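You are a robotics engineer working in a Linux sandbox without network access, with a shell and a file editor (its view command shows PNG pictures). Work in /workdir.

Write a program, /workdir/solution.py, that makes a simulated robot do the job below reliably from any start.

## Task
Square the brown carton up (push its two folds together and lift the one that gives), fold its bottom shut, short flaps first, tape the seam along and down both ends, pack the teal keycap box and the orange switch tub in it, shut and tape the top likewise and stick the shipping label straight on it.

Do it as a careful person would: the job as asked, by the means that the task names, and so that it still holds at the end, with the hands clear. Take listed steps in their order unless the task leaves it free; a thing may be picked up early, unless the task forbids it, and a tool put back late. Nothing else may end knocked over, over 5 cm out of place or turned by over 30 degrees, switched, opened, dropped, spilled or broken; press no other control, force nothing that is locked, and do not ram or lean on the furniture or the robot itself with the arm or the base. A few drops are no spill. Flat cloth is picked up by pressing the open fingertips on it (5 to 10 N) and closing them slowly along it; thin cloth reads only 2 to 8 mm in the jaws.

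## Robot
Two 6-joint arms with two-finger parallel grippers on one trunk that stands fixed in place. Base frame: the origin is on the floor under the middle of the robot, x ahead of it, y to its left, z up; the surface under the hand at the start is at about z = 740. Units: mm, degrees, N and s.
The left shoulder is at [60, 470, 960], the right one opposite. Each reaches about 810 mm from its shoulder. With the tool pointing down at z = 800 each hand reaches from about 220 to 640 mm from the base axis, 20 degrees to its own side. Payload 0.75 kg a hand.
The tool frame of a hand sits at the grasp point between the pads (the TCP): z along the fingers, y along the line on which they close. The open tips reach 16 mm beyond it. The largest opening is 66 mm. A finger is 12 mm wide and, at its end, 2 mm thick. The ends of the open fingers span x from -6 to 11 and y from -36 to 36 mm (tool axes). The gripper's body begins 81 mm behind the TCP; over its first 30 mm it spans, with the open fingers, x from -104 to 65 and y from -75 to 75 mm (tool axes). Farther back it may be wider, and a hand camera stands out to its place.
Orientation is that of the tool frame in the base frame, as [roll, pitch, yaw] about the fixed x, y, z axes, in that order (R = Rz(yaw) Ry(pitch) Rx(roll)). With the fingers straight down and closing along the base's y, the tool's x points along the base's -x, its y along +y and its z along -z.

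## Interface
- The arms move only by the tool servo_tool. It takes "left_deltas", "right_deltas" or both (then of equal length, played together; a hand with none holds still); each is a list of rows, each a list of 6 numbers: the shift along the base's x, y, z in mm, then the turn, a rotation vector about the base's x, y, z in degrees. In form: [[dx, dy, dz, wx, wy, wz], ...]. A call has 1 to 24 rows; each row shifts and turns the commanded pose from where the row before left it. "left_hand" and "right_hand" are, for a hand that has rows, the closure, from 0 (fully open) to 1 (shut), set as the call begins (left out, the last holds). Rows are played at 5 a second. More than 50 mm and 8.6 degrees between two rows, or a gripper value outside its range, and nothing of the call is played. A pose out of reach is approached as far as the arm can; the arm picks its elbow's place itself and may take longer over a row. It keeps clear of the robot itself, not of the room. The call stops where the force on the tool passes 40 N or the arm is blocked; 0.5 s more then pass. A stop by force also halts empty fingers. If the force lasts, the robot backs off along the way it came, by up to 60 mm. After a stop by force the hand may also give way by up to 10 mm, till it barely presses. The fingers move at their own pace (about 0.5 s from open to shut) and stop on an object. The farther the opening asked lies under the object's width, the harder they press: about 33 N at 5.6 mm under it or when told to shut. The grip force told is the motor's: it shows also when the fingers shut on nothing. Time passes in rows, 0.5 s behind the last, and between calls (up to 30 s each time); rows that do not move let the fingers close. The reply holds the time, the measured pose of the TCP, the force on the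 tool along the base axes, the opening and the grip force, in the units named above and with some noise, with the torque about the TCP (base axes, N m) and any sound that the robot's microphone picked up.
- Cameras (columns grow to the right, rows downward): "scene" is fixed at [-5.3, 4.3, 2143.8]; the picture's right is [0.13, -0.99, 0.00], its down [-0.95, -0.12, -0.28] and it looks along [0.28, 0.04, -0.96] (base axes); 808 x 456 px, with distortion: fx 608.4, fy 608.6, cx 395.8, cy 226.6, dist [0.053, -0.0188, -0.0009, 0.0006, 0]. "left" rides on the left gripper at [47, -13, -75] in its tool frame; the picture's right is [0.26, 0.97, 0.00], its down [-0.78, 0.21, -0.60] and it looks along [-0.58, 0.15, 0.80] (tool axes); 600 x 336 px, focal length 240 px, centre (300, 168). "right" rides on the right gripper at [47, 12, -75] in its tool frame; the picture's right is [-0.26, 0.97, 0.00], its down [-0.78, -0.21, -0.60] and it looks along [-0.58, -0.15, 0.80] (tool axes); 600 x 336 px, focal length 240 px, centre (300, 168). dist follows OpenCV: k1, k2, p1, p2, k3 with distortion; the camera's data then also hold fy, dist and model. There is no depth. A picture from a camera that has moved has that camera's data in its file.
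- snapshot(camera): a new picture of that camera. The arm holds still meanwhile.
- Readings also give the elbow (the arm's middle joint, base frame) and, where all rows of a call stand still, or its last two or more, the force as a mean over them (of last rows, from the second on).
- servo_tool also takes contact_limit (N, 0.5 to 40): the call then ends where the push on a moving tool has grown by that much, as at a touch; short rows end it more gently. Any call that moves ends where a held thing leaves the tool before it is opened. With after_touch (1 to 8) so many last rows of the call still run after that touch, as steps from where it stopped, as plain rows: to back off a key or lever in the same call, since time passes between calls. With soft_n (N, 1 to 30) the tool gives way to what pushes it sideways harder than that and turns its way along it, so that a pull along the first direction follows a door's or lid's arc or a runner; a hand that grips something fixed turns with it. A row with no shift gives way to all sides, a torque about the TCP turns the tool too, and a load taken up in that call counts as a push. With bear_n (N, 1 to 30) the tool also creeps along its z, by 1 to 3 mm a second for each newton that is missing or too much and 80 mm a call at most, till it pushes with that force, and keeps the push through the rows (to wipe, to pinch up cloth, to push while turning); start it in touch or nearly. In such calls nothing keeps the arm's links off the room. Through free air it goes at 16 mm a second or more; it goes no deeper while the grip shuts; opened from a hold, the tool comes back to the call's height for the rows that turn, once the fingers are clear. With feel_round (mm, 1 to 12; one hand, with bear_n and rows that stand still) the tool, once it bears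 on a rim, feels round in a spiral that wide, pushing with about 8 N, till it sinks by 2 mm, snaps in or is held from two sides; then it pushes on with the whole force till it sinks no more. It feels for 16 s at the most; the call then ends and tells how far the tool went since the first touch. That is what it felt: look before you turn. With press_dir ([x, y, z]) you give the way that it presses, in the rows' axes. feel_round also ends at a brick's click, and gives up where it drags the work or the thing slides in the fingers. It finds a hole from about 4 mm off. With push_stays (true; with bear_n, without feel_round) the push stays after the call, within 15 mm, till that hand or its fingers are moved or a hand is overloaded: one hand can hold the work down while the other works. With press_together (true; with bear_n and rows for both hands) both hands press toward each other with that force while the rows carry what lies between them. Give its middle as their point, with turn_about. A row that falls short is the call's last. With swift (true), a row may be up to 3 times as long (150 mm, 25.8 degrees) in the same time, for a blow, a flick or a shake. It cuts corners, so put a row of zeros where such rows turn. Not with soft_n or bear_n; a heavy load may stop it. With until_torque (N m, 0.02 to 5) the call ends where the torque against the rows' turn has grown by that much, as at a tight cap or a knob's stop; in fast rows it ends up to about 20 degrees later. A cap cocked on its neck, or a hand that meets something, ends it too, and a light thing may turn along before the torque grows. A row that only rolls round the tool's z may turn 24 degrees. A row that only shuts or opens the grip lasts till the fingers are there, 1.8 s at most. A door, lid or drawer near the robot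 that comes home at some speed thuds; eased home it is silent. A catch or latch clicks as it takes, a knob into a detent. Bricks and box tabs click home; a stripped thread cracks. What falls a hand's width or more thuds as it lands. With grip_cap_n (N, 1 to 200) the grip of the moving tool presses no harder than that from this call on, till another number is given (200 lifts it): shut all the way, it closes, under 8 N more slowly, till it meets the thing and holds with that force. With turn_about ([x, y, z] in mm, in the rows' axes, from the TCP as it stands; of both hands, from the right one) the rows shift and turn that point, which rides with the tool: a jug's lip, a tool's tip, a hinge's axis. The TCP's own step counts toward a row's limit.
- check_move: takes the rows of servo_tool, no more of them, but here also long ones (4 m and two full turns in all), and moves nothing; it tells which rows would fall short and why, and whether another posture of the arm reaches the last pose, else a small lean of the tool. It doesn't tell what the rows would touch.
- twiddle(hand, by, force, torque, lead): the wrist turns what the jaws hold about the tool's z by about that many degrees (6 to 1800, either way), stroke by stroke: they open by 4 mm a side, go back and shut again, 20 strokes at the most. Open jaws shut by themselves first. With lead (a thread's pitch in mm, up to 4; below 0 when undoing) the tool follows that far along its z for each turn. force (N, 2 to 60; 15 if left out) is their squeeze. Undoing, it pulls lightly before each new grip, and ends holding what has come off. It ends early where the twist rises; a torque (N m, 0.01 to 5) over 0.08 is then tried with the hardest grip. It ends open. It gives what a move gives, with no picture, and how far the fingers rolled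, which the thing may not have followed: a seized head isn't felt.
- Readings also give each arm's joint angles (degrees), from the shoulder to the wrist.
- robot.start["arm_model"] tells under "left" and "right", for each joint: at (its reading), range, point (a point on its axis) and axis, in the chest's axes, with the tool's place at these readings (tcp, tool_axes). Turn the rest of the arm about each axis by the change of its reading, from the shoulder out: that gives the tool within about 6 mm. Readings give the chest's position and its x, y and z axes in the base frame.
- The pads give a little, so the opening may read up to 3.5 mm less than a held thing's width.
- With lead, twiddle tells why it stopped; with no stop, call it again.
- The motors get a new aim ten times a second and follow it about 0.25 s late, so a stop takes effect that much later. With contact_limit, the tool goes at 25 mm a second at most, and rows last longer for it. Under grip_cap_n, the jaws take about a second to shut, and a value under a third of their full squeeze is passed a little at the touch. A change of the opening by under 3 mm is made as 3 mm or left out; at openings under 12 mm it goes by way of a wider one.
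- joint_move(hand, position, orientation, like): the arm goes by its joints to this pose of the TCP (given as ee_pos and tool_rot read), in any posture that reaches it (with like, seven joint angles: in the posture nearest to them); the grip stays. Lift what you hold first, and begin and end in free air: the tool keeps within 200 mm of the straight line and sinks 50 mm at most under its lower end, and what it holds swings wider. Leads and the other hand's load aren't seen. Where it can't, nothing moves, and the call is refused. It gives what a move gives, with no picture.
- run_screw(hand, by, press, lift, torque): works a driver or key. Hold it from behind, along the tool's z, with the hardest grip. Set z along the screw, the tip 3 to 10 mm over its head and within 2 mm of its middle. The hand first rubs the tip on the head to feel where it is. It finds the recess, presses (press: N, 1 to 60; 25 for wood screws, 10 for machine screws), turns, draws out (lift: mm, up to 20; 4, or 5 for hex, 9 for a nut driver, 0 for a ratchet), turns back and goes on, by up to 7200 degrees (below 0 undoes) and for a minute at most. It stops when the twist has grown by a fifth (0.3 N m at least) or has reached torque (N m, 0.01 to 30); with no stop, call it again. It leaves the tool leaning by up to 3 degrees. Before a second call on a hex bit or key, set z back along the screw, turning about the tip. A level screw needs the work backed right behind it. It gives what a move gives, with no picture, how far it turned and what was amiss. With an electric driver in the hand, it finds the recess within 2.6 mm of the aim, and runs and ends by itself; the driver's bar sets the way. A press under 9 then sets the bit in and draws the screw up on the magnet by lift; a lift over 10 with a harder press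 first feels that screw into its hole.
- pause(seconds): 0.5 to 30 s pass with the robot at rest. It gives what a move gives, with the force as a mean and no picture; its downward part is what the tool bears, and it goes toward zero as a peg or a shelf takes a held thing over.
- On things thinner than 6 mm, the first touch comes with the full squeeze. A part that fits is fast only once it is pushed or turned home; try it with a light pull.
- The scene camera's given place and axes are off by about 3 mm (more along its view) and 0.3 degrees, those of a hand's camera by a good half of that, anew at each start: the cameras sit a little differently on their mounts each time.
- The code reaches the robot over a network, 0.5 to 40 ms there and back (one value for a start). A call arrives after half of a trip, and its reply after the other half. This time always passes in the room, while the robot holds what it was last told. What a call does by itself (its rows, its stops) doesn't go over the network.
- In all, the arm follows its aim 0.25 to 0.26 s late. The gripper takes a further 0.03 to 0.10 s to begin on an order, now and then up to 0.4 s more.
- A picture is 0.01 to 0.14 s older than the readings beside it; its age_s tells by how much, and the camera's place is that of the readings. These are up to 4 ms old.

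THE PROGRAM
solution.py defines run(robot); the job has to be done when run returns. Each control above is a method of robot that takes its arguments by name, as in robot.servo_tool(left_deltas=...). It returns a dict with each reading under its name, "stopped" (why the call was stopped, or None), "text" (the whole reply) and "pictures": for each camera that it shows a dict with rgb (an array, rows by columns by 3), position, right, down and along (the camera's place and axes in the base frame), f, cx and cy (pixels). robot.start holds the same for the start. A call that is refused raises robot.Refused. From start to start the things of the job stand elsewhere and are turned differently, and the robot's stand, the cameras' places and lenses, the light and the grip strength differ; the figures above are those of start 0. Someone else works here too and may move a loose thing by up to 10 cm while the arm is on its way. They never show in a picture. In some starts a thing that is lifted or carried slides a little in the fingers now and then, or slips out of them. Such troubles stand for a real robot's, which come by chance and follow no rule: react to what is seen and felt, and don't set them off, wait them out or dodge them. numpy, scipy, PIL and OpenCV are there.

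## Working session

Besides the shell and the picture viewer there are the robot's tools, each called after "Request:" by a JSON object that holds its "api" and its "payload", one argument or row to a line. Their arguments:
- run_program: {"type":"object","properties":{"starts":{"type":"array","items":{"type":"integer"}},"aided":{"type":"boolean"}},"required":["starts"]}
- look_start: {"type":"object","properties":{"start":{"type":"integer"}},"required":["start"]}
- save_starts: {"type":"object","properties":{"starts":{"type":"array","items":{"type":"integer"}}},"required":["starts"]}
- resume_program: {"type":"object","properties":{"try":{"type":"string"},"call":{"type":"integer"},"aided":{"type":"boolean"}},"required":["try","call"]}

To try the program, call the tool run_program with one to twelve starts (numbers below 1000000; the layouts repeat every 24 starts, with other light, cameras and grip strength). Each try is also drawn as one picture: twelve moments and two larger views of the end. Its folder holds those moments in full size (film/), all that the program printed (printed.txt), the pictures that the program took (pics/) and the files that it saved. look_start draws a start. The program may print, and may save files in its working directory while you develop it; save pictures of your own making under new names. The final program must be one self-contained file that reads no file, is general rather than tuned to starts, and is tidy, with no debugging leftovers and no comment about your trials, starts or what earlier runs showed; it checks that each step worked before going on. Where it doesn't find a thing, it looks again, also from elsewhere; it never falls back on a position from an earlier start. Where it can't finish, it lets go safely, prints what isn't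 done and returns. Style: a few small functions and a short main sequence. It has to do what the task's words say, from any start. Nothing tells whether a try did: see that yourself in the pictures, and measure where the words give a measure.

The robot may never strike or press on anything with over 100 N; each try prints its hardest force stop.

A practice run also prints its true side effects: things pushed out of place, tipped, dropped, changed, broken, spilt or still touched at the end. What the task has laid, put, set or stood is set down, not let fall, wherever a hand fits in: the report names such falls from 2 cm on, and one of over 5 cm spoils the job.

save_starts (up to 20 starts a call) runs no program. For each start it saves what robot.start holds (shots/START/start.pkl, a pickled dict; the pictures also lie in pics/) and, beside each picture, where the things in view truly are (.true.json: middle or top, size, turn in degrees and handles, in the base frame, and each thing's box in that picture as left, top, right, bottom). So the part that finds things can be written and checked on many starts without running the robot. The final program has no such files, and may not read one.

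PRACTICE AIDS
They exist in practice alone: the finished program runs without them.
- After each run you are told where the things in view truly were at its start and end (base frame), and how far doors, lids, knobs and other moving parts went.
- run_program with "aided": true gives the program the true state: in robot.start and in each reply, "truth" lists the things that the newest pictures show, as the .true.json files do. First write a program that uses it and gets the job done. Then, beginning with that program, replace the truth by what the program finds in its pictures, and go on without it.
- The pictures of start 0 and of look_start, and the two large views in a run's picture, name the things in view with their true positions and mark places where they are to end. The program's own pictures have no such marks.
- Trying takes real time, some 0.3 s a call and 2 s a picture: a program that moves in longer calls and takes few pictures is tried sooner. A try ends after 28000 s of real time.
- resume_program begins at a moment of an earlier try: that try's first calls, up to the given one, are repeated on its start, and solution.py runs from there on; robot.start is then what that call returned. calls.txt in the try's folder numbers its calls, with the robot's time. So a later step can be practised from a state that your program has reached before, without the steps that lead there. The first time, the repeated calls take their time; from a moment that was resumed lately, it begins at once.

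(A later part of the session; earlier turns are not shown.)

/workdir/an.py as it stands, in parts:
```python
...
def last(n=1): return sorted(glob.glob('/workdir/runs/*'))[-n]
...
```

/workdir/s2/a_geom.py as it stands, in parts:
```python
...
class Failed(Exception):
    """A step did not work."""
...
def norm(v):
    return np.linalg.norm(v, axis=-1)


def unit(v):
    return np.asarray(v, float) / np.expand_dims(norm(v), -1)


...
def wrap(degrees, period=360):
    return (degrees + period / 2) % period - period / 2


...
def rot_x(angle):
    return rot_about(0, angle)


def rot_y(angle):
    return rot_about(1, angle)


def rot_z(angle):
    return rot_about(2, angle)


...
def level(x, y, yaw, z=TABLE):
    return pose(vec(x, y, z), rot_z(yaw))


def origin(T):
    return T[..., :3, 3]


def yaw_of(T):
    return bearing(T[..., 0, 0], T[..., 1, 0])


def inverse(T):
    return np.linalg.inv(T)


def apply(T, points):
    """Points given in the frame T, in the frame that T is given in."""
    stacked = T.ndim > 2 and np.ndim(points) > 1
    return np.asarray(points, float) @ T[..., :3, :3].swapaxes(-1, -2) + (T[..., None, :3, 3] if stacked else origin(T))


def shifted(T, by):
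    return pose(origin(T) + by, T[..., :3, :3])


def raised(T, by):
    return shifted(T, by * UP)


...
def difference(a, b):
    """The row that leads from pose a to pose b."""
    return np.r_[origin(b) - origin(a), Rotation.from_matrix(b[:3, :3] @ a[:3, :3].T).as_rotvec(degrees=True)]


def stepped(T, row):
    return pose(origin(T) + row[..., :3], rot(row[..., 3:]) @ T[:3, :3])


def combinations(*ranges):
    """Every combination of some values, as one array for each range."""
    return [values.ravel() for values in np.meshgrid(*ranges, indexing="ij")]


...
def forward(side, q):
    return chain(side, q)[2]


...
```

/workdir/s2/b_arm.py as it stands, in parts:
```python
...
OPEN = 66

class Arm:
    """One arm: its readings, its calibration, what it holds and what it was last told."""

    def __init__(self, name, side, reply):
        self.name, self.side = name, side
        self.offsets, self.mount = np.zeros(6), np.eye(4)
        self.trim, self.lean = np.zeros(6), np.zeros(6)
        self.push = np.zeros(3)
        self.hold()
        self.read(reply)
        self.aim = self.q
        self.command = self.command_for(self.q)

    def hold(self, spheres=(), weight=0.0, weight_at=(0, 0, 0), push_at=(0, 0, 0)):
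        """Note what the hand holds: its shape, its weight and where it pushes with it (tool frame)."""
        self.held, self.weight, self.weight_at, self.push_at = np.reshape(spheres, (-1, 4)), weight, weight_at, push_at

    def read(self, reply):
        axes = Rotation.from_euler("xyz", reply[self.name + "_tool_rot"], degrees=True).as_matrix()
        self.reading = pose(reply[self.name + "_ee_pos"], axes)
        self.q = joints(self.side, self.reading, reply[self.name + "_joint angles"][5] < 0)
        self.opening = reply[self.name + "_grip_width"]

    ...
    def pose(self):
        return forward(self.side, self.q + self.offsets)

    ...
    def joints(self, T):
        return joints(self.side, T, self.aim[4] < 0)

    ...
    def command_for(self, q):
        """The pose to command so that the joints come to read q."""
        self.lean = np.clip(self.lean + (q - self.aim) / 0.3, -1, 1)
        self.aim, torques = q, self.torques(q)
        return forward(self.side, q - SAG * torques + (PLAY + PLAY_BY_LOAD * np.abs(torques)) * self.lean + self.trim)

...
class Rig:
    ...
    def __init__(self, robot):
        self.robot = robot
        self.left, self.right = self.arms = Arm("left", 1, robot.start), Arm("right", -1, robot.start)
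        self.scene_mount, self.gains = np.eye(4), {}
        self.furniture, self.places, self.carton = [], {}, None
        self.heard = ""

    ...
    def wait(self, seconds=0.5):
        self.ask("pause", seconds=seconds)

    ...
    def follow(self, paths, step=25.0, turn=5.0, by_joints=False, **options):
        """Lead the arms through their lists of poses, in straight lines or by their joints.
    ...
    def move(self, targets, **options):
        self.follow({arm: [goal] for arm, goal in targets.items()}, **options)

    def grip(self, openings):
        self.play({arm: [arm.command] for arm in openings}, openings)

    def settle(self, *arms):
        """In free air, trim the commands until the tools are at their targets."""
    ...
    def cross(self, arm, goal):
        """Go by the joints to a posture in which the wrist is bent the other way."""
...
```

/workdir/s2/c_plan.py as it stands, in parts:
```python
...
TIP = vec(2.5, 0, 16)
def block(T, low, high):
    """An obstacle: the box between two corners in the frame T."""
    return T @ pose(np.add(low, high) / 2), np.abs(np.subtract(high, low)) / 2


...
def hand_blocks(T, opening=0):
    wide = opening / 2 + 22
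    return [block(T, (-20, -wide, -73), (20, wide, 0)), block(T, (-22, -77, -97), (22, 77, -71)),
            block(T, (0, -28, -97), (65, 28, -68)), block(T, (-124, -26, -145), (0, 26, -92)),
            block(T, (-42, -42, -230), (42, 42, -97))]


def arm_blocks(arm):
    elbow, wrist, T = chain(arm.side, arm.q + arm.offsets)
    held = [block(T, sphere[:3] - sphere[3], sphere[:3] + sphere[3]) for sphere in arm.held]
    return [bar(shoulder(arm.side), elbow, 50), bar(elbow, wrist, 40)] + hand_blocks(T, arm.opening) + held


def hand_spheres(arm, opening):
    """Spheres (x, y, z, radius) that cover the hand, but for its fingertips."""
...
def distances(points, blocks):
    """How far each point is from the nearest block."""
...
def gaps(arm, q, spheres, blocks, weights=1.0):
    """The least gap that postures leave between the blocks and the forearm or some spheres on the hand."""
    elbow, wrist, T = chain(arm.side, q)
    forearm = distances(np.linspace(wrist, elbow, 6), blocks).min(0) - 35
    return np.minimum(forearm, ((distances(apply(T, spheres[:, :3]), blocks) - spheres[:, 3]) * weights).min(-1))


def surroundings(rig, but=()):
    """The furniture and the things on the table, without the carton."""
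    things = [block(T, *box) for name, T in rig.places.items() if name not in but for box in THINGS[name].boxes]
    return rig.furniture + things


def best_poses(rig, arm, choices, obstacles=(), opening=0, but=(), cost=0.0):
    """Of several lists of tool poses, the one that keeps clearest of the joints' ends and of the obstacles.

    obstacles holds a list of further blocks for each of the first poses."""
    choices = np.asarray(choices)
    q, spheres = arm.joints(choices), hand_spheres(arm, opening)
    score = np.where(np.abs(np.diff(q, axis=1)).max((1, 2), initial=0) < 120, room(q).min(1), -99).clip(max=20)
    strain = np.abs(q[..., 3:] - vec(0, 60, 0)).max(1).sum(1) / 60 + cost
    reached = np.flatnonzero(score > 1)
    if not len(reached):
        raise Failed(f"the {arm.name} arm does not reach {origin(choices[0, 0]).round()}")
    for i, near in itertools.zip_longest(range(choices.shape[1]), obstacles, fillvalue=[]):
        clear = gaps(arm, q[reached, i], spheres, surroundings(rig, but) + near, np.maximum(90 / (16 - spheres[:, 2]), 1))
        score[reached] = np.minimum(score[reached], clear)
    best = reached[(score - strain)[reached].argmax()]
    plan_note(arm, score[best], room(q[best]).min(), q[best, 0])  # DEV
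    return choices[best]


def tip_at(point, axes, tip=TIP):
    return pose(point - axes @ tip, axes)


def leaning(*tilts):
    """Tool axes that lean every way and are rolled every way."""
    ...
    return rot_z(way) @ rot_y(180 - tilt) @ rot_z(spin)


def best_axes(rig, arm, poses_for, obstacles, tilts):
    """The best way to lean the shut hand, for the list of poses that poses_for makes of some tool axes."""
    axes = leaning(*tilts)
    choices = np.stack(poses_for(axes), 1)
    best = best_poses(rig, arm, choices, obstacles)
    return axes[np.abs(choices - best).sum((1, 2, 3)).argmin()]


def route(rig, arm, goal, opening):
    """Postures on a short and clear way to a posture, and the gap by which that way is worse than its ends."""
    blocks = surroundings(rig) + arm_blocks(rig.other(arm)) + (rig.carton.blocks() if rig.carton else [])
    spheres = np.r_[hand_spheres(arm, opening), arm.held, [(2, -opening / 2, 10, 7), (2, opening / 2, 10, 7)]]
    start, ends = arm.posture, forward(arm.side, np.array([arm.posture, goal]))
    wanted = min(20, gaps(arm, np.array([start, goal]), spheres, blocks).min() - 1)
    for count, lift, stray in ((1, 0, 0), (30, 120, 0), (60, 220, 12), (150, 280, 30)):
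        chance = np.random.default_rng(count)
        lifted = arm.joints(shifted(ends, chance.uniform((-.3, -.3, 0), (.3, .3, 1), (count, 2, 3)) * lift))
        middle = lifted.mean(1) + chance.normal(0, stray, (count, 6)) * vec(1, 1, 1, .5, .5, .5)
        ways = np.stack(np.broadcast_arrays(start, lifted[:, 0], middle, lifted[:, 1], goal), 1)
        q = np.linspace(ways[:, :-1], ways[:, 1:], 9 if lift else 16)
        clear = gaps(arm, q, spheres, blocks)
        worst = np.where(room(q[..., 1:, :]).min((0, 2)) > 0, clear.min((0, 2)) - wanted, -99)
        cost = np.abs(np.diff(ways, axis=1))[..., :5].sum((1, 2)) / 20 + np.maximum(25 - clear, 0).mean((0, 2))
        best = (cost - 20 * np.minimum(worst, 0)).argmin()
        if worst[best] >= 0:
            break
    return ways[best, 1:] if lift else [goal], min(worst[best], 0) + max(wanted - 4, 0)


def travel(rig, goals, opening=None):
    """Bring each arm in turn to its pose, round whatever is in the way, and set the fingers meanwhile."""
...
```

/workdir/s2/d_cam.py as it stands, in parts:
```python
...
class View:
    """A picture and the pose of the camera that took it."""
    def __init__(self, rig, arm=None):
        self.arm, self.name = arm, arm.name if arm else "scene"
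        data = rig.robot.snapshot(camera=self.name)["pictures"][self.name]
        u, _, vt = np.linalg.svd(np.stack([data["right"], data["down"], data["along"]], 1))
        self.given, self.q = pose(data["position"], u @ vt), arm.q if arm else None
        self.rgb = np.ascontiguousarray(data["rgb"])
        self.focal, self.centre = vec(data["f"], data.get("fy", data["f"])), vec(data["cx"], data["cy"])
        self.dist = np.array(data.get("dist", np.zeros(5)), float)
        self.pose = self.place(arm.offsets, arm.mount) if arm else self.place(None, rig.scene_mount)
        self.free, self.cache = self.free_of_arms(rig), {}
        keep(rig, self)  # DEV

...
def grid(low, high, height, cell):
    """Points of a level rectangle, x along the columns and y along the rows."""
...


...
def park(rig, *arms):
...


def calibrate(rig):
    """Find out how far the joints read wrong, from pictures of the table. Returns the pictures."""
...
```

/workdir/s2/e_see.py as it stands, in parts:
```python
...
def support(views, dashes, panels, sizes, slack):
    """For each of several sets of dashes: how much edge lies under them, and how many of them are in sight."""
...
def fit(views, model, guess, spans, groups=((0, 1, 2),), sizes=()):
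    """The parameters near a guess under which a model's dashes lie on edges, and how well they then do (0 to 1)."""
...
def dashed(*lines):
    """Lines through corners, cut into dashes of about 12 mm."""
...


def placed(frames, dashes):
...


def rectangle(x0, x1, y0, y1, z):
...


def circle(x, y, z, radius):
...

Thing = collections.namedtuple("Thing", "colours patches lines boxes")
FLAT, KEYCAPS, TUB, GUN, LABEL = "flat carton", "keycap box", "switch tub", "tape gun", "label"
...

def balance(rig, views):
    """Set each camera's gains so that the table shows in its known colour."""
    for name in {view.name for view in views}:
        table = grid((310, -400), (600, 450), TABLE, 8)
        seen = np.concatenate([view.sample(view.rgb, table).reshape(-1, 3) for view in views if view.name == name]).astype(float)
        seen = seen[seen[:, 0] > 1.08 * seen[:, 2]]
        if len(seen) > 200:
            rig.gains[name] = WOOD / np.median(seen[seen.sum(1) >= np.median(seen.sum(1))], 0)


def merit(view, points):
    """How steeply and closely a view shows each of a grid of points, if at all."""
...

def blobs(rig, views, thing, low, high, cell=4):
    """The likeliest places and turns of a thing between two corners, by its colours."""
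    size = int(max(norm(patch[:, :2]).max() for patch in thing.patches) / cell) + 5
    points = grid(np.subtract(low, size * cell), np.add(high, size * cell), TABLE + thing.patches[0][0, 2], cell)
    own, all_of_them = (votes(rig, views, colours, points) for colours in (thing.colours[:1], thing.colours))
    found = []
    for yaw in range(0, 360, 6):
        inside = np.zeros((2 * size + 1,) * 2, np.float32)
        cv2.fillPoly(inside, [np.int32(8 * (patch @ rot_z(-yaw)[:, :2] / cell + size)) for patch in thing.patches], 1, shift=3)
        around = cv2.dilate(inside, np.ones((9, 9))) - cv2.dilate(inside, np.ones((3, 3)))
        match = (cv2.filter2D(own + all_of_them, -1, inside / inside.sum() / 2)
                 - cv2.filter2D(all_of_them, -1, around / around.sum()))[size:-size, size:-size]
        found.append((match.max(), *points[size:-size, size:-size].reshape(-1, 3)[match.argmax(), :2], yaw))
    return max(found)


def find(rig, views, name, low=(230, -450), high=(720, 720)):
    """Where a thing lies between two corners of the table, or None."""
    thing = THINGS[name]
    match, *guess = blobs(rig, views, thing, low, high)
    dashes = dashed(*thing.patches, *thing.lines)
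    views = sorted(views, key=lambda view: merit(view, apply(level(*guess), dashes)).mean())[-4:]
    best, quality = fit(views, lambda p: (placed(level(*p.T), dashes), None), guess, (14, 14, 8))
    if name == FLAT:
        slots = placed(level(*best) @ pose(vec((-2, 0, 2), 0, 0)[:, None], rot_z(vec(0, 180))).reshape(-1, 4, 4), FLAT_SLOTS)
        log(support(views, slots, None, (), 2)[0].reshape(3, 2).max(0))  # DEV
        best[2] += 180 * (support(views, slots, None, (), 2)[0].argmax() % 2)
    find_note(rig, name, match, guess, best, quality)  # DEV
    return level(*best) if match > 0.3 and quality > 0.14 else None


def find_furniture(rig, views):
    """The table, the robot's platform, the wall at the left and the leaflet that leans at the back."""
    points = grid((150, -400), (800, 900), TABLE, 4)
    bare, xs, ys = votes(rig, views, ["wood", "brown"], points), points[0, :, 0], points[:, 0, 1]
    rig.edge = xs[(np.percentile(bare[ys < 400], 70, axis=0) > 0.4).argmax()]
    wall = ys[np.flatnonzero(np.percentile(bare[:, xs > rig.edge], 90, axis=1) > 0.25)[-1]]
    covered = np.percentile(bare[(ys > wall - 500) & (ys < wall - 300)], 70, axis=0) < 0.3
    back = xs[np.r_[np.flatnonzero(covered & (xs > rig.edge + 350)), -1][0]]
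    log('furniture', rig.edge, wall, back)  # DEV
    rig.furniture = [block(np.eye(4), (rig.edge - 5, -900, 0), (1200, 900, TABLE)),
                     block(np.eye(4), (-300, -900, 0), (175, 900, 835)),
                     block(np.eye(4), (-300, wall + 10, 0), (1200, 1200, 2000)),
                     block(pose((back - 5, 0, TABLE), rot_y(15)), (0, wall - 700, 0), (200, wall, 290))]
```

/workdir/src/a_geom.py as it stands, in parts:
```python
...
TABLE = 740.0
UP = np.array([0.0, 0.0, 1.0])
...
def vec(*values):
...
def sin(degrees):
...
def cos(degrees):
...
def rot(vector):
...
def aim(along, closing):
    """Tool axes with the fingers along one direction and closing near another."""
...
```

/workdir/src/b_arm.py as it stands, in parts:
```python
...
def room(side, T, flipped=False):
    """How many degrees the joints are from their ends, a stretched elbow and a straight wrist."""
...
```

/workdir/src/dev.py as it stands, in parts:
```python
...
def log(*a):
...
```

View /workdir/v/a.png

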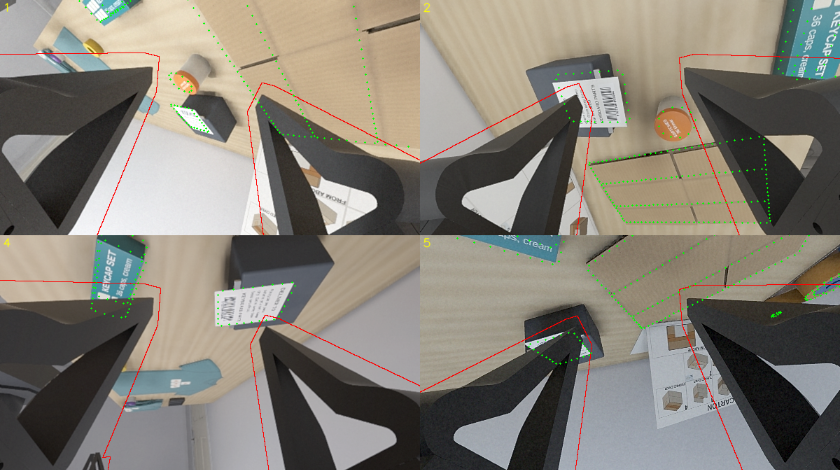

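```bash
cd /workdir && python3 - <<'E'
s=open('s2/e_see.py').read()
a=s.index('Thing = collections'); b=s.index('def balance(')
s=s[:a]+'''# A thing has coloured patches, further edges, marks that tell its two ends apart, and boxes that enclose it.
Thing = collections.namedtuple("Thing", "colours patches lines marks boxes")
FLAT, KEYCAPS, TUB, GUN, LABEL = "flat carton", "keycap box", "switch tub", "tape gun", "label"
THINGS = {
    FLAT: Thing(["brown"], [rectangle(-181, 181, -120, 120, 9)], [[(-181, y, 9), (181, y, 9)] for y in (-46, 46)],
                [[(x, y, 9), (x, 2.6 * y, 9)] for x in (-32, -28) for y in (-46, 46)], [((-181, -120, 0), (181, 120, 10))]),
    KEYCAPS: Thing(["teal", "white"], [rectangle(-65, 65, -25, 25, 32)], [rectangle(-65, 65, -25, 25, 0)], [],
                   [((-65, -25, 0), (65, 25, 32))]),
    TUB: Thing(["orange"], [circle(0, 0, 62, 27)], [], [], [((-25, -25, 0), (25, 25, 62))]),
    GUN: Thing(["blue"], [circle(35, 8, 55, 37), rectangle(-153, -22, -29, -8, 46)],
               [circle(35, 8, 55, 54), circle(142, -51, 55, 12)], [],
               [((-153, -32, 0), (0, -5, 46)), ((-20, -46, 0), (90, 63, 58)), ((90, -63, 0), (154, 20, 58))]),
    LABEL: Thing(["white"], [rectangle(-50, 50, -38, 38, 75)], [], [rectangle(-26, 92, -60, 60, 75)],
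                 [((-26, -60, 0), (92, 60, 75))])}


'''+s[b:]
s=s.replace('def blobs(rig, views, thing, low, high, cell=4):','def blob(rig, views, thing, low, high, base, cell=4):').replace('TABLE + thing.patches[0][0, 2], cell)','base + thing.patches[0][0, 2], cell)').replace('The likeliest places and turns of a thing between two corners, by its colours.','How well the colours of a thing match between two corners, and at what place and turn they match best.')
a=s.index('def find(rig'); b=s.index('def find_furniture')
s=s[:a]+'''def find(rig, views, name, low=(230, -450), high=(720, 720), base=TABLE):
    """Where a thing lies between two corners, on the table or at another height; None if it does not show."""
    thing = THINGS[name]
    match, *guess = blob(rig, views, thing, low, high, base)
    dashes = dashed(*thing.patches, *thing.lines)
    views = sorted(views, key=lambda view: merit(view, apply(level(*guess, base), dashes)).mean())[-4:]
    best, quality = fit(views, lambda p: (placed(level(*p.T, base), dashes), None), guess, (14, 14, 8))
    ends = level(*best[:2], best[2] + vec(0, 180), base)
    found = ends[support(views, placed(ends, dashed(*thing.marks)), None, (), 3)[0].argmax() if thing.marks else 0]
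    find_note(rig, name, match, guess, found, quality)  # DEV
    return found if match > 0.3 and quality > 0.14 else None


'''+s[b:]
s=s.replace('''    points = grid((150, -400), (800, 900), TABLE, 4)''','''    points = grid((150, -500), (800, 900), TABLE, 4)''')
s=s.replace('''    rig.furniture = [block''','''    rig.bare = points[cv2.blur(bare, (5, 5)) > 0.6], points[cv2.blur(bare, (5, 5)) < 0.4]
    rig.furniture = [block''')
s=s.replace('''    rig.bare = points[cv2.blur(bare, (5, 5)) > 0.6], points[cv2.blur(bare, (5, 5)) < 0.4]
''','''    rig.clutter = points[::2, ::2][cv2.blur(bare, (3, 3))[::2, ::2] < 0.35]
''')
s+='''

def vantage(rig, arm, at, distance, tilts, ways=range(0, 360, 30), rolls=range(0, 360, 30)):
    """A pose from which an arm's camera shows a point above its fingers; a way is a bearing along which it looks."""
    tilt, way, roll = combinations(tilts, ways, rolls)
    axes = rot_z(way) @ rot_y(180 - tilt) @ rot_z(roll)
    choices = pose(at - distance * axes[..., 2], axes @ rot_x(-17)) @ inverse(arm.eye)
    return best_poses(rig, arm, choices[:, None], [rig.carton.blocks() if rig.carton else []], OPEN)[0]


def views_from(rig, poses):
    """Pictures from the scene camera and from some hands at these poses."""
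    travel(rig, poses, OPEN)
    rig.wait()
    return [View(rig)] + [View(rig, arm) for arm in poses]


def overviews(rig):
    """Pictures of all of the table that the arms reach, one after another."""
    for arm, x, y in ((rig.left, 470, 520), (rig.right, 430, -290), (rig.left, 470, 230), (rig.right, 450, -50)):
        yield views_from(rig, {arm: vantage(rig, arm, vec(x, y, TABLE), 390, (0, 15, 30))})
        park(rig, arm)


def locate(rig, name, views):
    """Find a thing again near its last place; failing that, look all over the table."""
    near = origin(rig.places.get(name, np.eye(4)))[:2]
    found = find(rig, views, name, near - 120, near + 120) if name in rig.places else None
    if found is None:
        park(rig)
        found = find(rig, sum(overviews(rig), []), name)
    if found is None:
        raise Failed(f"the {name} is not to be seen")
    rig.places[name] = found
    return found


def survey(rig):
    views = calibrate(rig)
    for more in itertools.islice(overviews(rig), 2):
        views += more[1:]
    balance(rig, views)
    find_furniture(rig, views)
    for name in THINGS:
        found = find(rig, views, name)
        rig.places[name] = locate(rig, name, views) if found is None else found


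# ---------------------------------------------------------------- the standing carton

FAR, LEFT, NEAR, RIGHT = range(4)
UPRIGHT, UPSIDE_DOWN = 98, 170  # the height of the upper flaps when shut; upside down it stands on open flaps
FLAP = 74


class Carton:
    """The standing carton: its place, its height, how far it is out of square and the angles of its upper flaps."""

    def __init__(self, place, top, skew=0, flaps=(0, 0, 0, 0)):
        self.top, self.skew, self.flaps = top, skew, np.array(flaps, float)
        self.frame = level(*origin(place)[:2], yaw_of(place), TABLE + top)
        self.sizes = [(157, 6 - top), (218, 3 - top)] * 2 + [(146, FLAP), (214, FLAP)] * 2

    def panels(self, x, y, yaw, skew, *flaps):
        """Frames of the walls and of the flaps, with x outward and y along the hinge."""
        across = 77 * vec(sin(skew), cos(skew), 0)
        hinges = [pose((107, 0, -6), rot_z(-skew)), pose(across - 3 * UP, rot_z(90)),
                  pose((-107, 0, -6), rot_z(180 - skew)), pose(-across - 3 * UP, rot_z(270))]
        hinges = [level(x, y, yaw, TABLE + self.top) @ hinge for hinge in hinges]
        return np.stack(hinges + [hinge @ pose(axes=rot_y(-angle)) for hinge, angle in zip(hinges, flaps)], -3)

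    def state(self):
        return np.r_[origin(self.frame)[:2], yaw_of(self.frame), self.skew, self.flaps]

    def flap(self, which, angle):
        return self.panels(*self.state())[which] @ pose(axes=rot_y(-angle))

    def blocks(self, which=range(8)):
        frames = self.panels(*self.state())
        return [block(frames[i], (-2, -self.sizes[i][0] / 2, 0), (2, self.sizes[i][0] / 2, self.sizes[i][1])) for i in which]

    def model(self, states):
        frames, dashes = self.panels(*states.T), []
        for i, (width, height) in enumerate(self.sizes):
            outline = rectangle(0, height, -width / 2, width / 2, 2 * (i < 4))[:, ::-1]
            dashes.append(placed(frames[:, i], dashed(outline[:4] if i > 3 else np.roll(outline[:4], 1, 0))))
        return np.concatenate(dashes, 1), frames

    def fitted(self, views, shift, turn, skew, flaps):
        groups = [(0, 1, 2)] + [(3,)] * bool(skew) + [(4,), (5,), (6,), (7,)] * bool(flaps)
        state, quality = fit(views, self.model, self.state(), (shift, shift, turn, skew, *[flaps] * 4), groups, self.sizes)
        return Carton(level(*state[:3]), self.top, state[3], state[4:]), quality


def observe(rig, skew=5):
    """Look at the carton from both sides and bring what is known of it up to date."""
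    for distance, ways in ((400, (75, 90, 105)), (440, (45, 60))):
        at = origin(rig.carton.frame) - 15 * UP
        views = views_from(rig, {arm: vantage(rig, arm, at, distance, (35, 45), np.multiply(ways, -arm.side)) for arm in rig.arms})
        carton, quality = rig.carton.fitted(views, 25, 10, skew, 90)
        for x, y in ((0, 0), *itertools.product((-70, 0, 70), repeat=2)) if quality < 0.2 else ():
            guess = Carton(shifted(carton.frame, (x, y, 0)), carton.top, rig.carton.skew, rig.carton.flaps)
            carton, quality = max((carton, quality), guess.fitted(views, 40, 25, skew, 90), key=lambda found: found[1])
        carton_note(rig, carton, quality)  # DEV
        if quality > 0.15:
            rig.carton = carton
            return carton
    raise Failed("the carton is not to be seen standing")
'''
open('s2/e_see.py','w').write(s)
s=open('s2/b_arm.py').read()
s=s.replace('''        self.aim = self.q
        self.command = self.command_for(self.q)
''','''        self.aim = self.q
        self.command = self.command_for(self.q)
        self.eye = inverse(self.reading) @ camera_pose(reply["pictures"][name])
''')
s=s.replace('''class Arm:''','''def camera_pose(data):
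    u, _, vt = np.linalg.svd(np.stack([data["right"], data["down"], data["along"]], 1))
    return pose(data["position"], u @ vt)


class Arm:''')
s=s.replace("self.furniture, self.places, self.carton = [], {}, None","self.edge, self.furniture, self.clutter, self.places, self.carton = None, [], None, {}, None")
open('s2/b_arm.py','w').write(s)
s=open('s2/d_cam.py').read()
s=s.replace('''        u, _, vt = np.linalg.svd(np.stack([data["right"], data["down"], data["along"]], 1))
        self.given, self.q = pose(data["position"], u @ vt), arm.q if arm else None''','''        self.given, self.q = camera_pose(data), arm.q if arm else None''')
open('s2/d_cam.py','w').write(s)
s=open('s2/c_plan.py').read()
a=s.index('def best_poses'); b=s.index('def tip_at')
s=s[:a]+'''def margins(rig, arm, choices, obstacles=(), opening=0, but=(), flipped=False, held=()):
    """For lists of tool poses, how clear each keeps of the joints' ends and of the obstacles, less some for strain.

    obstacles holds a list of further blocks for each of the first poses of a list."""
    q, spheres = joints(arm.side, choices, flipped), np.r_[hand_spheres(arm, opening), np.reshape(held, (-1, 4))]
    weights = np.ones(len(spheres))
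    weights[:16] = 90 / (16 - spheres[:16, 2])  # a small gap will do near the fingertips
    score = np.where(np.abs(np.diff(q, axis=-2)).max((-1, -2), initial=0) < 120, room(q).min(-1), 0).clip(max=20)
    reached = score > 1
    for i, near in itertools.zip_longest(range(choices.shape[-3]), obstacles, fillvalue=[]):
        score[reached] = np.minimum(score[reached], gaps(arm, q[reached, i], spheres, surroundings(rig, but) + near, weights))
    return np.where(reached, score - np.abs(np.abs(q[..., 3:]) - vec(0, 60, 0)).max(-2).sum(-1) / 60, -999)


def best_of(rig, arm, choices, *details, cost=0.0, **more):
    """The number of the list of tool poses with the best margin."""
    scores = margins(rig, arm, np.asarray(choices), *details, **more) - cost
    plan_note(arm, scores, choices)  # DEV
    if scores.max() < -40:
        raise Failed(f"the {arm.name} hand cannot get to {origin(choices[0][0]).round()}")
    return scores.argmax()


def best_poses(rig, arm, choices, *details, **more):
    return choices[best_of(rig, arm, choices, *details, **more)]


'''+s[b:]
a=s.index('def best_axes'); b=s.index('def route')
s=s[:a]+'''def best_axes(rig, arm, poses_for, obstacles, tilts):
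    """The best way to lean the shut hand, for the list of poses that poses_for makes of tool axes."""
    axes = leaning(*tilts)
    return axes[best_of(rig, arm, np.stack(poses_for(axes), 1), obstacles)]


'''+s[b:]
open('s2/c_plan.py','w').write(s)
E
cat > s2/f_job.py <<'E'


# ---------------------------------------------------------------- helpers of the steps

def hand(point, along, closing, tip=TIP):
    return tip_at(vec(*point), aim(along, closing), tip)


def pushing(frame, T, *force):
    """A goal from a pose and a force that are both given in a frame."""
    return frame @ T, frame[:3, :3] @ vec(*force)


def together(goals):
    """Paths for some arms, from a list of their joint goals."""
    return {arm: [goal[arm] for goal in goals] for arm in goals[0]}


def poses_of(goals):
    return {arm: goal[0] for arm, goal in goals.items()}


def withdraw(rig):
    """Open the empty hands and draw them back."""
    for arm in rig.arms:
        if not len(arm.held):
            away = [shifted(arm.pose, way * 70) for way in (-arm.pose[:3, 2], unit(UP - arm.pose[:3, 2]), UP)]
            rig.grip({arm: min(arm.opening + 20, OPEN)})
            rig.move({arm: next((T for T in away if room(arm.joints(T)) > 0), arm.target)}, step=12)


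def persist(rig, step, *arguments, tries=3):
    """Do a step; where it goes wrong, draw back and do it anew."""
    for left in reversed(range(tries)):
        try:
            return step(rig, *arguments)
        except Failed as trouble:
            trouble_note(step, trouble)  # DEV
            if not left:
                raise
            print(f"{step.__name__}: {trouble}; trying again")
            withdraw(rig)


def best_site(rig, sites, needs, cost, but=()):
    """Of some frames, the one at which the worst need is met best. A need has choices of poses in that frame."""
    score = -cost
    for arm, choices, details in needs:
        hopeful = score > -60
        best = margins(rig, arm, sites[hopeful, None, None] @ choices, but=but, **details).max(1)
        score[hopeful] = np.minimum(score[hopeful], best - cost[hopeful])
    site_note(sites, score, cost)  # DEV
    return sites[score.argmax()]


def footprint_gaps(rig, frames, half_length, half_width, but=(), height=15):
    """How far a rectangle keeps from everything but the table's top, at each of some frames."""
    outline = dashed(rectangle(-half_length, half_length, -half_width, half_width, height))[::2, 0]
    return distances(apply(frames, outline), surroundings(rig, but)[1:]).min(-1)


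# ---------------------------------------------------------------- carrying the keycap box and the tub

WIDTHS = {KEYCAPS: 48, TUB: 51}
GRASPS = {KEYCAPS: [tip_at(vec(x, 0, 15), rot_z(turn) @ rot_y(180 + tilt))
                    for x in (-15, 0, 15) for turn in (0, 180) for tilt in (-20, -10, 0, 10, 20)],
          TUB: [pose((0, 0, 50), rot_z(turn) @ rot_y(180 + tilt)) for turn in range(0, 360, 30) for tilt in (-20, -10, 0, 10)]}
SHAPES = {KEYCAPS: [(x, 0, 16, 26) for x in (-45, -15, 15, 45)], TUB: [(0, 0, 20, 30), (0, 0, 42, 30)]}


def in_tool(grasp, spheres):
    return np.c_[apply(inverse(grasp), np.array(spheres)[:, :3]), np.array(spheres)[:, 3]]


def approach(rig, arm, name, plan):
    """Hover over a thing until it shows where the plan has it. plan makes a list of poses that begins with the grasp."""
    for _ in range(4):
        expected = rig.places[name]
        poses = plan(expected)
        found = locate(rig, name, views_from(rig, {arm: raised(poses[0], 125)}))
        period = {KEYCAPS: 180, TUB: 1e-3}.get(name, 360)
        turn = wrap(yaw_of(found) - yaw_of(expected), period)
        rig.places[name] = found = level(*origin(found)[:2], yaw_of(expected) + turn)
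        if norm(origin(found) - origin(expected)) < 15 and abs(turn) < 10 and norm(origin(arm.pose) - origin(poses[0])) < 140:
            return [found @ inverse(expected) @ poses[0], *poses[1:]]
    raise Failed(f"the {name} does not stay in one place")


def check_grip(arm, name, width):
    if abs(arm.opening - width) > 6:
        arm.hold()
        raise Failed(f"the {name} is not in the fingers")


def carry(rig, arm, name, goals, lift=60, spare=15):
    """Pick a thing up and set it down at the best of some poses."""
    around = rig.carton.blocks() if rig.carton else []

    def plan(place):
        grasps = np.array(GRASPS[name])
        grasps = grasps[margins(rig, arm, place @ grasps[:, None], [around], OPEN, [name]).argsort()[-24:]]
        picks, puts = np.broadcast_arrays(place @ grasps[:, None], np.array(goals) @ grasps[:, None])
        choices = np.stack([picks, puts, raised(puts, 50), raised(puts, lift), raised(picks, 125)], 2)
        return best_poses(rig, arm, choices.reshape(-1, 5, 4, 4), [around] * 3, WIDTHS[name] + 12, [name])

    pick, put, *_ = approach(rig, arm, name, plan)
    grasp = inverse(rig.places[name]) @ pick
    rig.move({arm: raised(pick, 45)})
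    rig.settle(arm)
    rig.move({arm: pick}, step=10)
    rig.grip({arm: 0})
    check_grip(arm, name, WIDTHS[name])
    arm.hold(in_tool(grasp, SHAPES[name]))
    place = rig.places.pop(name)
    try:
        rig.move({arm: raised(pick, 50)}, step=15)
        travel(rig, {arm: raised(put, lift)})
        rig.settle(arm)
        rig.move({arm: raised(put, 25)}, step=15)
        rig.settle(arm)
        check_grip(arm, name, WIDTHS[name])
        rig.move({arm: put}, step=6)
        place = put @ inverse(grasp)
    finally:
        arm.hold()
        rig.places[name] = place
    rig.grip({arm: min(WIDTHS[name] + spare, OPEN)})
    rig.move({arm: raised(put, max(lift, 90))}, step=15)


def free_spots(rig, name, xs, ys, wish):
    """Poses on the bare table for a thing, near a wished place."""
    spots = level(*combinations(xs, ys, range(0, 180, 30)))
    half = vec(*THINGS[name].boxes[0][1][:2])
    things = [block(T, *box) for T in rig.places.values() for box in [((-75, -65, -9), (100, 65, 9))]]
    clutter = rig.clutter[(distances(rig.clutter, things) > 0) & (rig.clutter[:, 1] < ys[-1] + 120)][::3]
    bare = (np.abs(apply(inverse(spots), clutter)[..., :2]) - half).max(-1).min(-1)
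    score = (np.minimum(np.minimum(bare, 25), footprint_gaps(rig, spots, *half, [name]) - 45)
             - norm(origin(spots)[:, :2] - wish) / 8)
    best = spots[score.argmax()]
    return [best @ pose(axes=rot_z(turn)) for turn in range(0, 360, 180 if name == KEYCAPS else 45)]


def set_aside(rig, name):
    """Move a thing to the right of where the carton is handled, by way of the left hand if need be."""
    if name not in rig.places:
        locate(rig, name, [])
    grasps = np.array(GRASPS[name])[:, None]
    if margins(rig, rig.right, rig.places[name] @ grasps, (), OPEN, [name]).max() < 0:
        carry(rig, rig.left, name, free_spots(rig, name, np.arange(rig.edge + 40, 520, 20), range(-140, 100, 20), (380, -20)))
        park(rig, rig.left)
    wish = (rig.edge + 130, -330) if name == KEYCAPS else (rig.edge + 260, -330)
    carry(rig, rig.right, name, free_spots(rig, name, np.arange(rig.edge + 40, 620, 20), range(-440, -230, 20), wish))


# ---------------------------------------------------------------- squaring the carton up

PAD = vec(2.5, -33, 16)  # the end of one finger of the open hand
FRONT_WALL = pose((-75, 0, 0))  # the middle of the wall that stays on the table, in the flat carton's frame


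def fold_poses(gap, heights=(3, 8), angle=0):
    """The left hand as a stop at one fold and a right finger at the other, which is lifted by an angle."""
    late, tilt, radius = max(0, angle - 30) / 60, 25 + angle / 4, gap + np.interp(angle, (9, 16, 45, 90), (149, 147, 145, 146))
    return (hand((-107 - gap, 0, heights[0]), (sin(tilt), 0, -cos(tilt)), (-1, 0, 0)),
            hand((105 + radius * cos(angle), 0, radius * sin(angle) + heights[1] * (1 - late)),
                 (-sin(20 - 13 * late), .55 * late, -cos(20 - 13 * late)), (-1, 0, 0), PAD))


def wedge_pose(angle):
    """The left hand as it bends a short bottom flap into the lying carton."""
    way = 5 + angle / 4.5
    return hand((-105 + 52 * sin(angle) - 7 * cos(angle), -45 - 52 * cos(angle) - 7 * sin(angle), 45),
                (cos(way) * sin(60), sin(way) * sin(60), -cos(60)), (-1, 0, 0))


def clamp_pose(side, gap, spin):
    """An open hand against a short wall, in a frame in the middle of the carton."""
    return hand((-side * (105 + gap), 0, 0), (side, 0, 0), rot_x(spin) @ UP)


def squaring_site(rig):
    x, y, yaw = combinations(np.arange(rig.edge + 105, 470, 15), range(40, 260, 15), (-100,))
    sites, lying = level(x, y, yaw), FRONT_WALL @ pose((15, -10, 92))
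    needs = [(rig.left, FRONT_WALL @ np.array([[fold_poses(16, (12, 0))[0], wedge_pose(0), wedge_pose(90)]]), {}),
             (rig.right, FRONT_WALL @ np.array([[fold_poses(16, (0, 12))[1], fold_poses(0, angle=90)[1]]]), {"opening": OPEN})]
    needs += [(arm, lying @ np.array([[clamp_pose(arm.side, 45, spin)] for spin in (0, 180)]), {"opening": OPEN}) for arm in rig.arms]
    cost = np.maximum(12 - footprint_gaps(rig, sites, 181, 120, [FLAT]), 0) + np.hypot(x - 380, y - 110) / 30
    return best_site(rig, sites, needs, cost, [FLAT])


def sliding_way(rig, start, goal):
    """Poses through which the flat carton can slide to a goal without touching anything."""
    start, goal = (np.r_[origin(T)[:2], yaw_of(T)] for T in (start, goal))
    goal[2] = start[2] + wrap(goal[2] - start[2])
    chance = np.random.default_rng(0)
    stray = chance.normal(0, (50, 50, 20), (2, 400, 3)) * np.linspace(0, 1.5, 400)[:, None]
    corners = np.stack(np.broadcast_arrays(start, *(np.linspace(start, goal, 4)[1:3, None] + stray), goal))
    states = np.concatenate([np.linspace(a, b, 6)[1:] for a, b in zip(corners, corners[1:])])
    clear = np.minimum(footprint_gaps(rig, level(*np.moveaxis(states, -1, 0)), 181, 120, [FLAT]), states[..., 0] - rig.edge - 70)
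    cost = np.maximum(18 - clear, 0).mean(0) + np.maximum(8 - clear, 0).max(0) + norm(np.diff(corners, axis=0)).sum(0) / 60
    log('slide clearance', clear[:, cost.argmin()].min())  # DEV
    return level(*np.vstack([start, states[:, cost.argmin()]]).T)


def slide_flat(rig, site):
    """Slide the flat carton to a site with the open fingertips of the left hand."""
    arm = rig.left
    x, spin, tilt = combinations((-150, -110, 150), range(0, 360, 30), (-12, 0, 12))
    touches = tip_at(vec(x, 0, 8), rot_z(spin) @ rot_y(180 + tilt))
    for _ in range(6):
        at = origin(rig.places[FLAT])
        place = locate(rig, FLAT, views_from(rig, {arm: vantage(rig, arm, at, 400, (10, 25))}))
        off = difference(place, site)
        if norm(off[:3]) < 12 and abs(off[5]) < 4:
            return
        way = sliding_way(rig, place, site)
        path = best_poses(rig, arm, raised(way[None] @ touches[:, None], 8), (), OPEN, [FLAT], cost=(x != -150) * 4)
        travel(rig, {arm: raised(path[0], 50)}, OPEN)
        rig.move({arm: raised(path[0], 8)}, step=15)
        rig.follow({arm: [(raised(T, -8), -12 * UP) for T in path]}, step=14, turn=4)
        rig.move({arm: path[-1]})
        rig.move({arm: raised(path[-1], 60)})
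        rig.places[FLAT] = site
    raise Failed("the flat carton does not slide to a free place")


def push_folds(rig, wall):
    """Push the two folds together and lift the one that gives until the walls stand."""
    def both(gap, heights, push=0, angle=0, down=0):
        return {arm: pushing(wall, T, arm.side * push, 0, -down) for arm, T in zip(rig.arms, fold_poses(gap, heights, angle))}

    def tips():
        return np.array([apply(rig.left.pose, TIP), apply(rig.right.pose, PAD)])

    travel(rig, poses_of(both(16, (70, 70))), {rig.left: 0, rig.right: OPEN})
    rig.move(both(16, (10, 10)))
    rig.move(both(16, (-3, -3), down=2), step=5)
    wanted = tips()[:, 2] + (3, 8)
    heights = wanted - TABLE
    for _ in range(6):
        rig.move(both(12, heights + 10))
        rig.move(both(6, heights), step=5)
        rig.move(both(0, heights, 3), step=4)
        rig.move(both(0, heights, 21))
        miss, span = wanted - tips()[:, 2], norm(np.subtract(*tips()))
        log('fold miss', miss, 'span', round(span, 1))  # DEV
        if np.abs(miss).max() < 1.8:
            rig.move(both(0, heights, 21, 9), step=5, batch=1)
            rig.follow(together([both(0, heights, 17, 16), both(0, heights, 10, 28)]), step=10, batch=1)
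            log('gain', round(span - norm(np.subtract(*tips())), 1))  # DEV
            if 5 < span - norm(np.subtract(*tips())) < 25:
                rig.follow(together([both(0, heights, push, angle) for push, angle in ((5, 45), (3, 60), (2, 75), (2, 90))]), step=8)
                return
            rig.move(both(0, heights, 5), step=10)
        else:
            heights = heights + miss
        rig.move(both(0, heights))
        rig.move(both(12, heights + 2), step=6)
    raise Failed("no fold of the flat carton gives")


def wedge_open(rig, wall):
    """While the right finger holds the walls up, bend a short flap in so that they stay so."""
    left, right = rig.arms
    rig.move({right: pushing(wall, fold_poses(-6, (0, 0), 90)[1], -2, 0, -12)})
    rig.move({left: wall @ shifted(fold_poses(0, angle=90)[0], (-35, 0, 67))})
    rig.move({left: wall @ shifted(wedge_pose(0), (-30, 0, 40))}, by_joints=True)
    rig.move({left: wall @ shifted(wedge_pose(0), (-12, 0, 0))})
    rig.follow({left: [pushing(wall, wedge_pose(angle), *vec(cos(angle), sin(angle), 0) * min(3, angle / 10))
                       for angle in range(0, 91, 15)]}, step=10, batch=6)
    rig.follow({left: [wall @ T for T in (*map(wedge_pose, (60, 30, 10)), shifted(wedge_pose(0), (-30, 0, 40)))]}, step=15)
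    rig.move({right: shifted(right.pose, wall[:3, :3] @ (10, 0, 20))}, step=8)
    rig.move({right: shifted(right.pose, wall[:3, :3] @ (40, 0, 50))})


def stand_up(rig, wall):
    """Take the lying carton between both hands and stand it bottom up."""
    lying = wall @ pose((15, -10, 92))
    standing = shifted(lying, (10, 0, 39)) @ pose(axes=rot_x(-90))
    way = [lying] + [raised(lying, 75) @ pose(axes=rot_x(-15 * k)) for k in range(7)] + [raised(standing, 15), raised(standing, -2)]
    spins = {arm: 180 * best_of(rig, arm, [way @ clamp_pose(arm.side, 0, spin) for spin in (0, 180)], (), OPEN) for arm in rig.arms}

    def both(frame, gap, push=0):
        return {arm: pushing(frame, clamp_pose(arm.side, gap, spins[arm]), arm.side * push, 0, 0) for arm in rig.arms}

    rig.carton = Carton(wall, 150, flaps=(90,) * 4)
    travel(rig, poses_of(both(raised(lying, 110), 45)), OPEN)
    rig.move(both(lying, 45))
    rig.follow(together([both(lying, 0), both(lying, 0, 8)]), step=8)
    rig.follow(together([both(frame, 0, 8) for frame in way[1:-1]]), step=15, turn=6)
    rig.follow(together([both(way[-1], 0, 8), both(standing, 6)]), step=5)
    rig.follow(together([both(standing, 50), both(raised(standing, 100), 55)]), step=15)
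    rig.carton = Carton(standing @ pose((0, 0, -17), rot_x(90) @ rot_z(180)), UPSIDE_DOWN, 0, (25, 0, 0, 0))


def square_up(rig):
    slide_flat(rig, squaring_site(rig))
    wall = rig.places[FLAT] @ FRONT_WALL
    push_folds(rig, wall)
    del rig.places[FLAT]
    wedge_open(rig, wall)
    stand_up(rig, wall)
    observe(rig, skew=35)


# ---------------------------------------------------------------- folding the flaps

def pusher(rig, arm, flap, begin, end, extra=()):
    """Plan how a fingertip pushes a flap from one angle to another. Returns the hand's goal as a function of the angle."""
    carton, short, outward = rig.carton, flap in (FAR, NEAR), end < begin
    hinge = carton.flap(flap, 0)

    def spot(axes, angle, off=0, up=0):
        if outward:
            at = (-4 - off, 0, 56)
        elif short:
            at = (4 + off + max(0, 45 - angle) / 4, 0, 48 + max(0, 60 - angle) / 6)
        else:
            at, axes = (4 + off + max(0, -angle) / 8, 0, 55 + max(0, -angle) / 8), rot(hinge[:3, 1] * (9 - angle / 5)) @ axes
        return tip_at(apply(carton.flap(flap, angle), at) + up * UP, axes)

    other_half = block(hinge, (-400, -300, 0), (-107 if short else -68 if outward else -77, 300, 400))
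    near = [other_half, *extra] + carton.blocks((1, 3, 5, 7) if short else (0, 2, 4, 6) if outward else range(4))
    keys = np.linspace(begin, end, 4)
    own = [[] if short or outward else [block(carton.flap(flap, angle), (-2, -107, 0), (2, 107, FLAP))] for angle in keys]
    axes = best_axes(rig, arm, lambda axes: [spot(axes, angle) for angle in keys] + [spot(axes, begin, 20, 50)],
                     [near + more for more in own] + [list(extra)], (10, 20, 28) if short or outward else range(10, 71, 10))
    return lambda angle, off=0, up=0, push=0: (spot(axes, angle, off, up),
                                               carton.flap(flap, angle)[:3, 0] * (push if outward else -push))


def push_flaps(rig, flaps, end, push, extra=()):
    """Push flaps to an angle, each with its hand, and let them spring back."""
    carton = rig.carton
    begins = {arm: min(carton.flaps[flap], 50) for arm, flap in flaps.items()}
    goals = {arm: pusher(rig, arm, flap, begins[arm], end, extra) for arm, flap in flaps.items()}

    def at(share, **details):
        return {arm: goals[arm](begins[arm] + share * (end - begins[arm]), **details) for arm in flaps}

    travel(rig, poses_of(at(0, off=20, up=50)), 0)
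    rig.move(at(0, off=18))
    rig.follow(together([at(share, push=push * min(1, 3 * share)) for share in np.linspace(0, 1, 10)]), step=10, batch=6)
    rig.wait()
    rest = np.sign(end) * max(0.6 * abs(end) - 7, 0)
    angles = np.linspace(end, np.sign(end) * min(abs(rest), 70), 4)[1:]
    rig.follow({arm: [goals[arm](angle, off=6 if end > 100 else 20) for angle in angles] for arm in flaps}, step=12)
    rig.move({arm: goals[arm](angles[-1], off=6 if end > 100 else 20, up=70) for arm in flaps})
    carton.flaps[list(flaps.values())] = rest


def pinch_pose(carton, angle, spin, back=0, inward=0):
    """The right hand round the near end of the right long flap."""
    return carton.flap(RIGHT, angle) @ hand((-inward, -56 - back * sin(50), 10 + back * cos(50)), (0, sin(50), -cos(50)), (spin, 0, 0))


def start_long_flaps(rig):
    """The short flaps stand up enough to block the long ones: hold them down and lead the long ones over them."""
    (left, right), carton = rig.arms, rig.carton
    spin, first = max((1, -1), key=lambda spin: -pinch_pose(carton, 0, spin)[2, 0]), np.clip(carton.flaps[RIGHT], -15, 20)
    pinching = hand_blocks(pinch_pose(carton, 42, spin))

    def on_short(axes, angle, off=4, up=0):
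        return tip_at(apply(carton.flap(FAR, angle), (off, 8, 50)) + (up - 2) * UP, axes)

    leaned = Carton(carton.frame, carton.top, carton.skew, (90, carton.flaps[LEFT], 90, 42))
    axes = best_axes(rig, left, lambda axes: [on_short(axes, 95), on_short(axes, 60, 15, 50)],
                     [leaned.blocks((1, 5, 7)) + pinching], (10, 20, 28))
    above = pinch_pose(carton, first, spin, inward=5)
    travel(rig, {left: on_short(axes, 60, 15, 50), right: raised(above, 90)}, {left: 0, right: 56})
    rig.settle(right)
    rig.follow({left: [on_short(axes, 60, 15), on_short(axes, 80), (on_short(axes, 97), -1.5 * UP)],
                right: [raised(above, 40), raised(above, 15), pinch_pose(carton, first, spin)]}, step=10)
    rig.grip({right: 0})
    if right.opening < 1.5:
        raise Failed("the long flap is not between the fingers")
    rig.follow({right: [pinch_pose(carton, angle, spin) for angle in np.linspace(first, 42, 5)]}, step=10, turn=4, batch=3)
    rig.move({left: on_short(axes, 90, up=100)})
    carton.flaps[RIGHT] = 42
    push_flaps(rig, {left: LEFT}, 95, 7, pinching)
    rig.move({right: pinch_pose(carton, 18, spin)}, turn=4)
    rig.grip({right: 24})
    rig.move({right: pinch_pose(carton, 18, spin, back=110)})
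    carton.flaps[RIGHT] = 18


def tuck_short_flaps(rig):
    for _ in range(3):
        if rig.carton.flaps[[FAR, NEAR]].min() > 68 and abs(rig.carton.skew) < 7:
            return
        push_flaps(rig, {rig.left: FAR, rig.right: NEAR}, 150, 4)
        observe(rig, skew=abs(rig.carton.skew) + 8)
    raise Failed("the short flaps do not stay folded")


def fold_long_flaps(rig):
    """Crease both long flaps so that they lean far over the short ones."""
    sides = {rig.left: LEFT, rig.right: RIGHT}
    for _ in range(6):
        angles = rig.carton.flaps[[LEFT, RIGHT]]
        if angles.min() > 35:
            return
        if angles.min() < -18:
            push_flaps(rig, sides, 6, 4)
        elif angles.max() < 30:
            start_long_flaps(rig)
        else:
            push_flaps(rig, sides, 95, 9)
        observe(rig)
    raise Failed("the long flaps do not fold over the short ones")


def swivel(rig, site):
    """Draw the open carton to a site by its left long flap."""
    arm = rig.left
    for _ in range(4):
        carton = rig.carton
        off = difference(carton.frame, raised(site, carton.top))
        if norm(off[:3]) < 12 and abs(off[5]) < 4:
            return
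        way = stepped(carton.frame, off * np.linspace(0, 1, 5)[:, None]) @ inverse(carton.frame)
        flap = carton.flap(LEFT, carton.flaps[LEFT])
        pinches = [flap @ pose((0, 0, FLAP - 35), rot_x(tilt) @ aim(-UP, (spin, 0, 0))) for spin in (1, -1) for tilt in (-20, 0, 20)]
        above, *path = best_poses(rig, arm, [[raised(pinch, 70), *(way @ pinch)] for pinch in pinches], (), 50)
        travel(rig, {arm: above}, 50)
        rig.move({arm: path[0]}, step=15)
        rig.grip({arm: 0})
        rig.follow({arm: path[1:]}, step=12)
        rig.grip({arm: 40})
        rig.move({arm: raised(path[-1], 70)})
        rig.carton = Carton(site, carton.top, carton.skew, carton.flaps)
        observe(rig, skew=abs(carton.skew) + 5)
    raise Failed("the carton does not go where it is to be taped")
E
cat > s2/g_tape.py <<'E'


# ---------------------------------------------------------------- taping

ROLLER = vec(142, -51, 30)
GUN_GRASP = pose((-35, -17, 24), aim(-UP, (0, -1, 0)))
GUN_SHAPE = ([(35 + 40 * cos(a), 8 + 40 * sin(a), z, 15) for a in range(0, 360, 36) for z in (14, 44)]
             + [(x, -18, 29, 18) for x in (-140, -110, -80)] + [(142, -51, z, 13) for z in (12, 46)])
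OVER_THE_TABLE = vec(10, -5, 105, 0, 55, -160)  # a posture from which the gun is swung upright

# Along the seam: where the roller is (x, z), how the gun leans, and the push (x, z).
UP_THE_NEAR_END = [(-117, -20, -10, 3.5, 3), (-117, 0, -15, 3, 3)]
ONTO_THE_TOP = [(-113, 11, -20, 2, 2), (-103, 15, -22, 1, 0), (-85, 12, -22, 1, -6)]
ALONG_THE_TOP = [(-40, 12, -15, 1, -10), (20, 12, 0, 1, -10), (80, 12, 0, 1, -10)]
DOWN_THE_FAR_END = [(100, 12, 15, 1, -8), (118, 13, 35, 1, -3), (130, 0, 55, 0, 0), (130, -42, 60, 0, 0),
                    (120, -42, 60, -3, 0), (119, -50, 58, -3, 0)]
CUTTING = [(119, -50, lean, -3, 0) for lean in (42, 36, 30)]


def gun_pose(x, z, lean):
    """The hanging gun in the frame of the carton's top, with its roller at x and z."""
    return tip_at(vec(x, 0, z), aim((0, 1, 0), (-cos(lean), 0, sin(lean))), ROLLER)


def holding_poses():
    """Choices for the open right hand that holds both long flaps down at the seam."""
    x, tilt = combinations((0, 20, 40, 60), range(10, 36, 5))
    return tip_at(vec(x, 0, 0), rot_y(180 - tilt))


def taping_site(rig):
    x, y, yaw = combinations(np.arange(max(rig.edge + 100, 320), 440, 12), range(-40, 150, 15), range(15, 46, 6))
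    sites, needs = level(x, y, yaw), []
    stroke = np.array([gun_pose(*at) for at in ((-128, -42, -6), (-85, 12, -22), (130, 0, 55), (130, -50, 60), (150, -50, 35))])
    for top in (UPRIGHT, UPSIDE_DOWN):
        carton = Carton(np.eye(4), top)
        pinches = [[pinch_pose(carton, angle, spin) for angle in (-10, 42)] for spin in (1, -1)]
        needs += [(rig.left, raised(stroke, top)[None] @ GUN_GRASP, {"flipped": True, "held": in_tool(GUN_GRASP, GUN_SHAPE), "opening": 22}),
                  (rig.right, raised(np.array(pinches), -TABLE), {}),
                  (rig.right, np.stack([raised(holding_poses(), top + up) for up in (0, 60)], 1), {"opening": OPEN})]
    cost = np.maximum(25 - footprint_gaps(rig, sites, 109, 79), 0) + norm(vec(x - 395, y - 10, 4 * (yaw - 27))) / 25
    return best_site(rig, sites, needs, cost)


def take_gun(rig):
    """Pick the gun up by its handle and swing it upright over the near end of the carton. Returns where it was taken."""
    arm = rig.left

    def plan(place):
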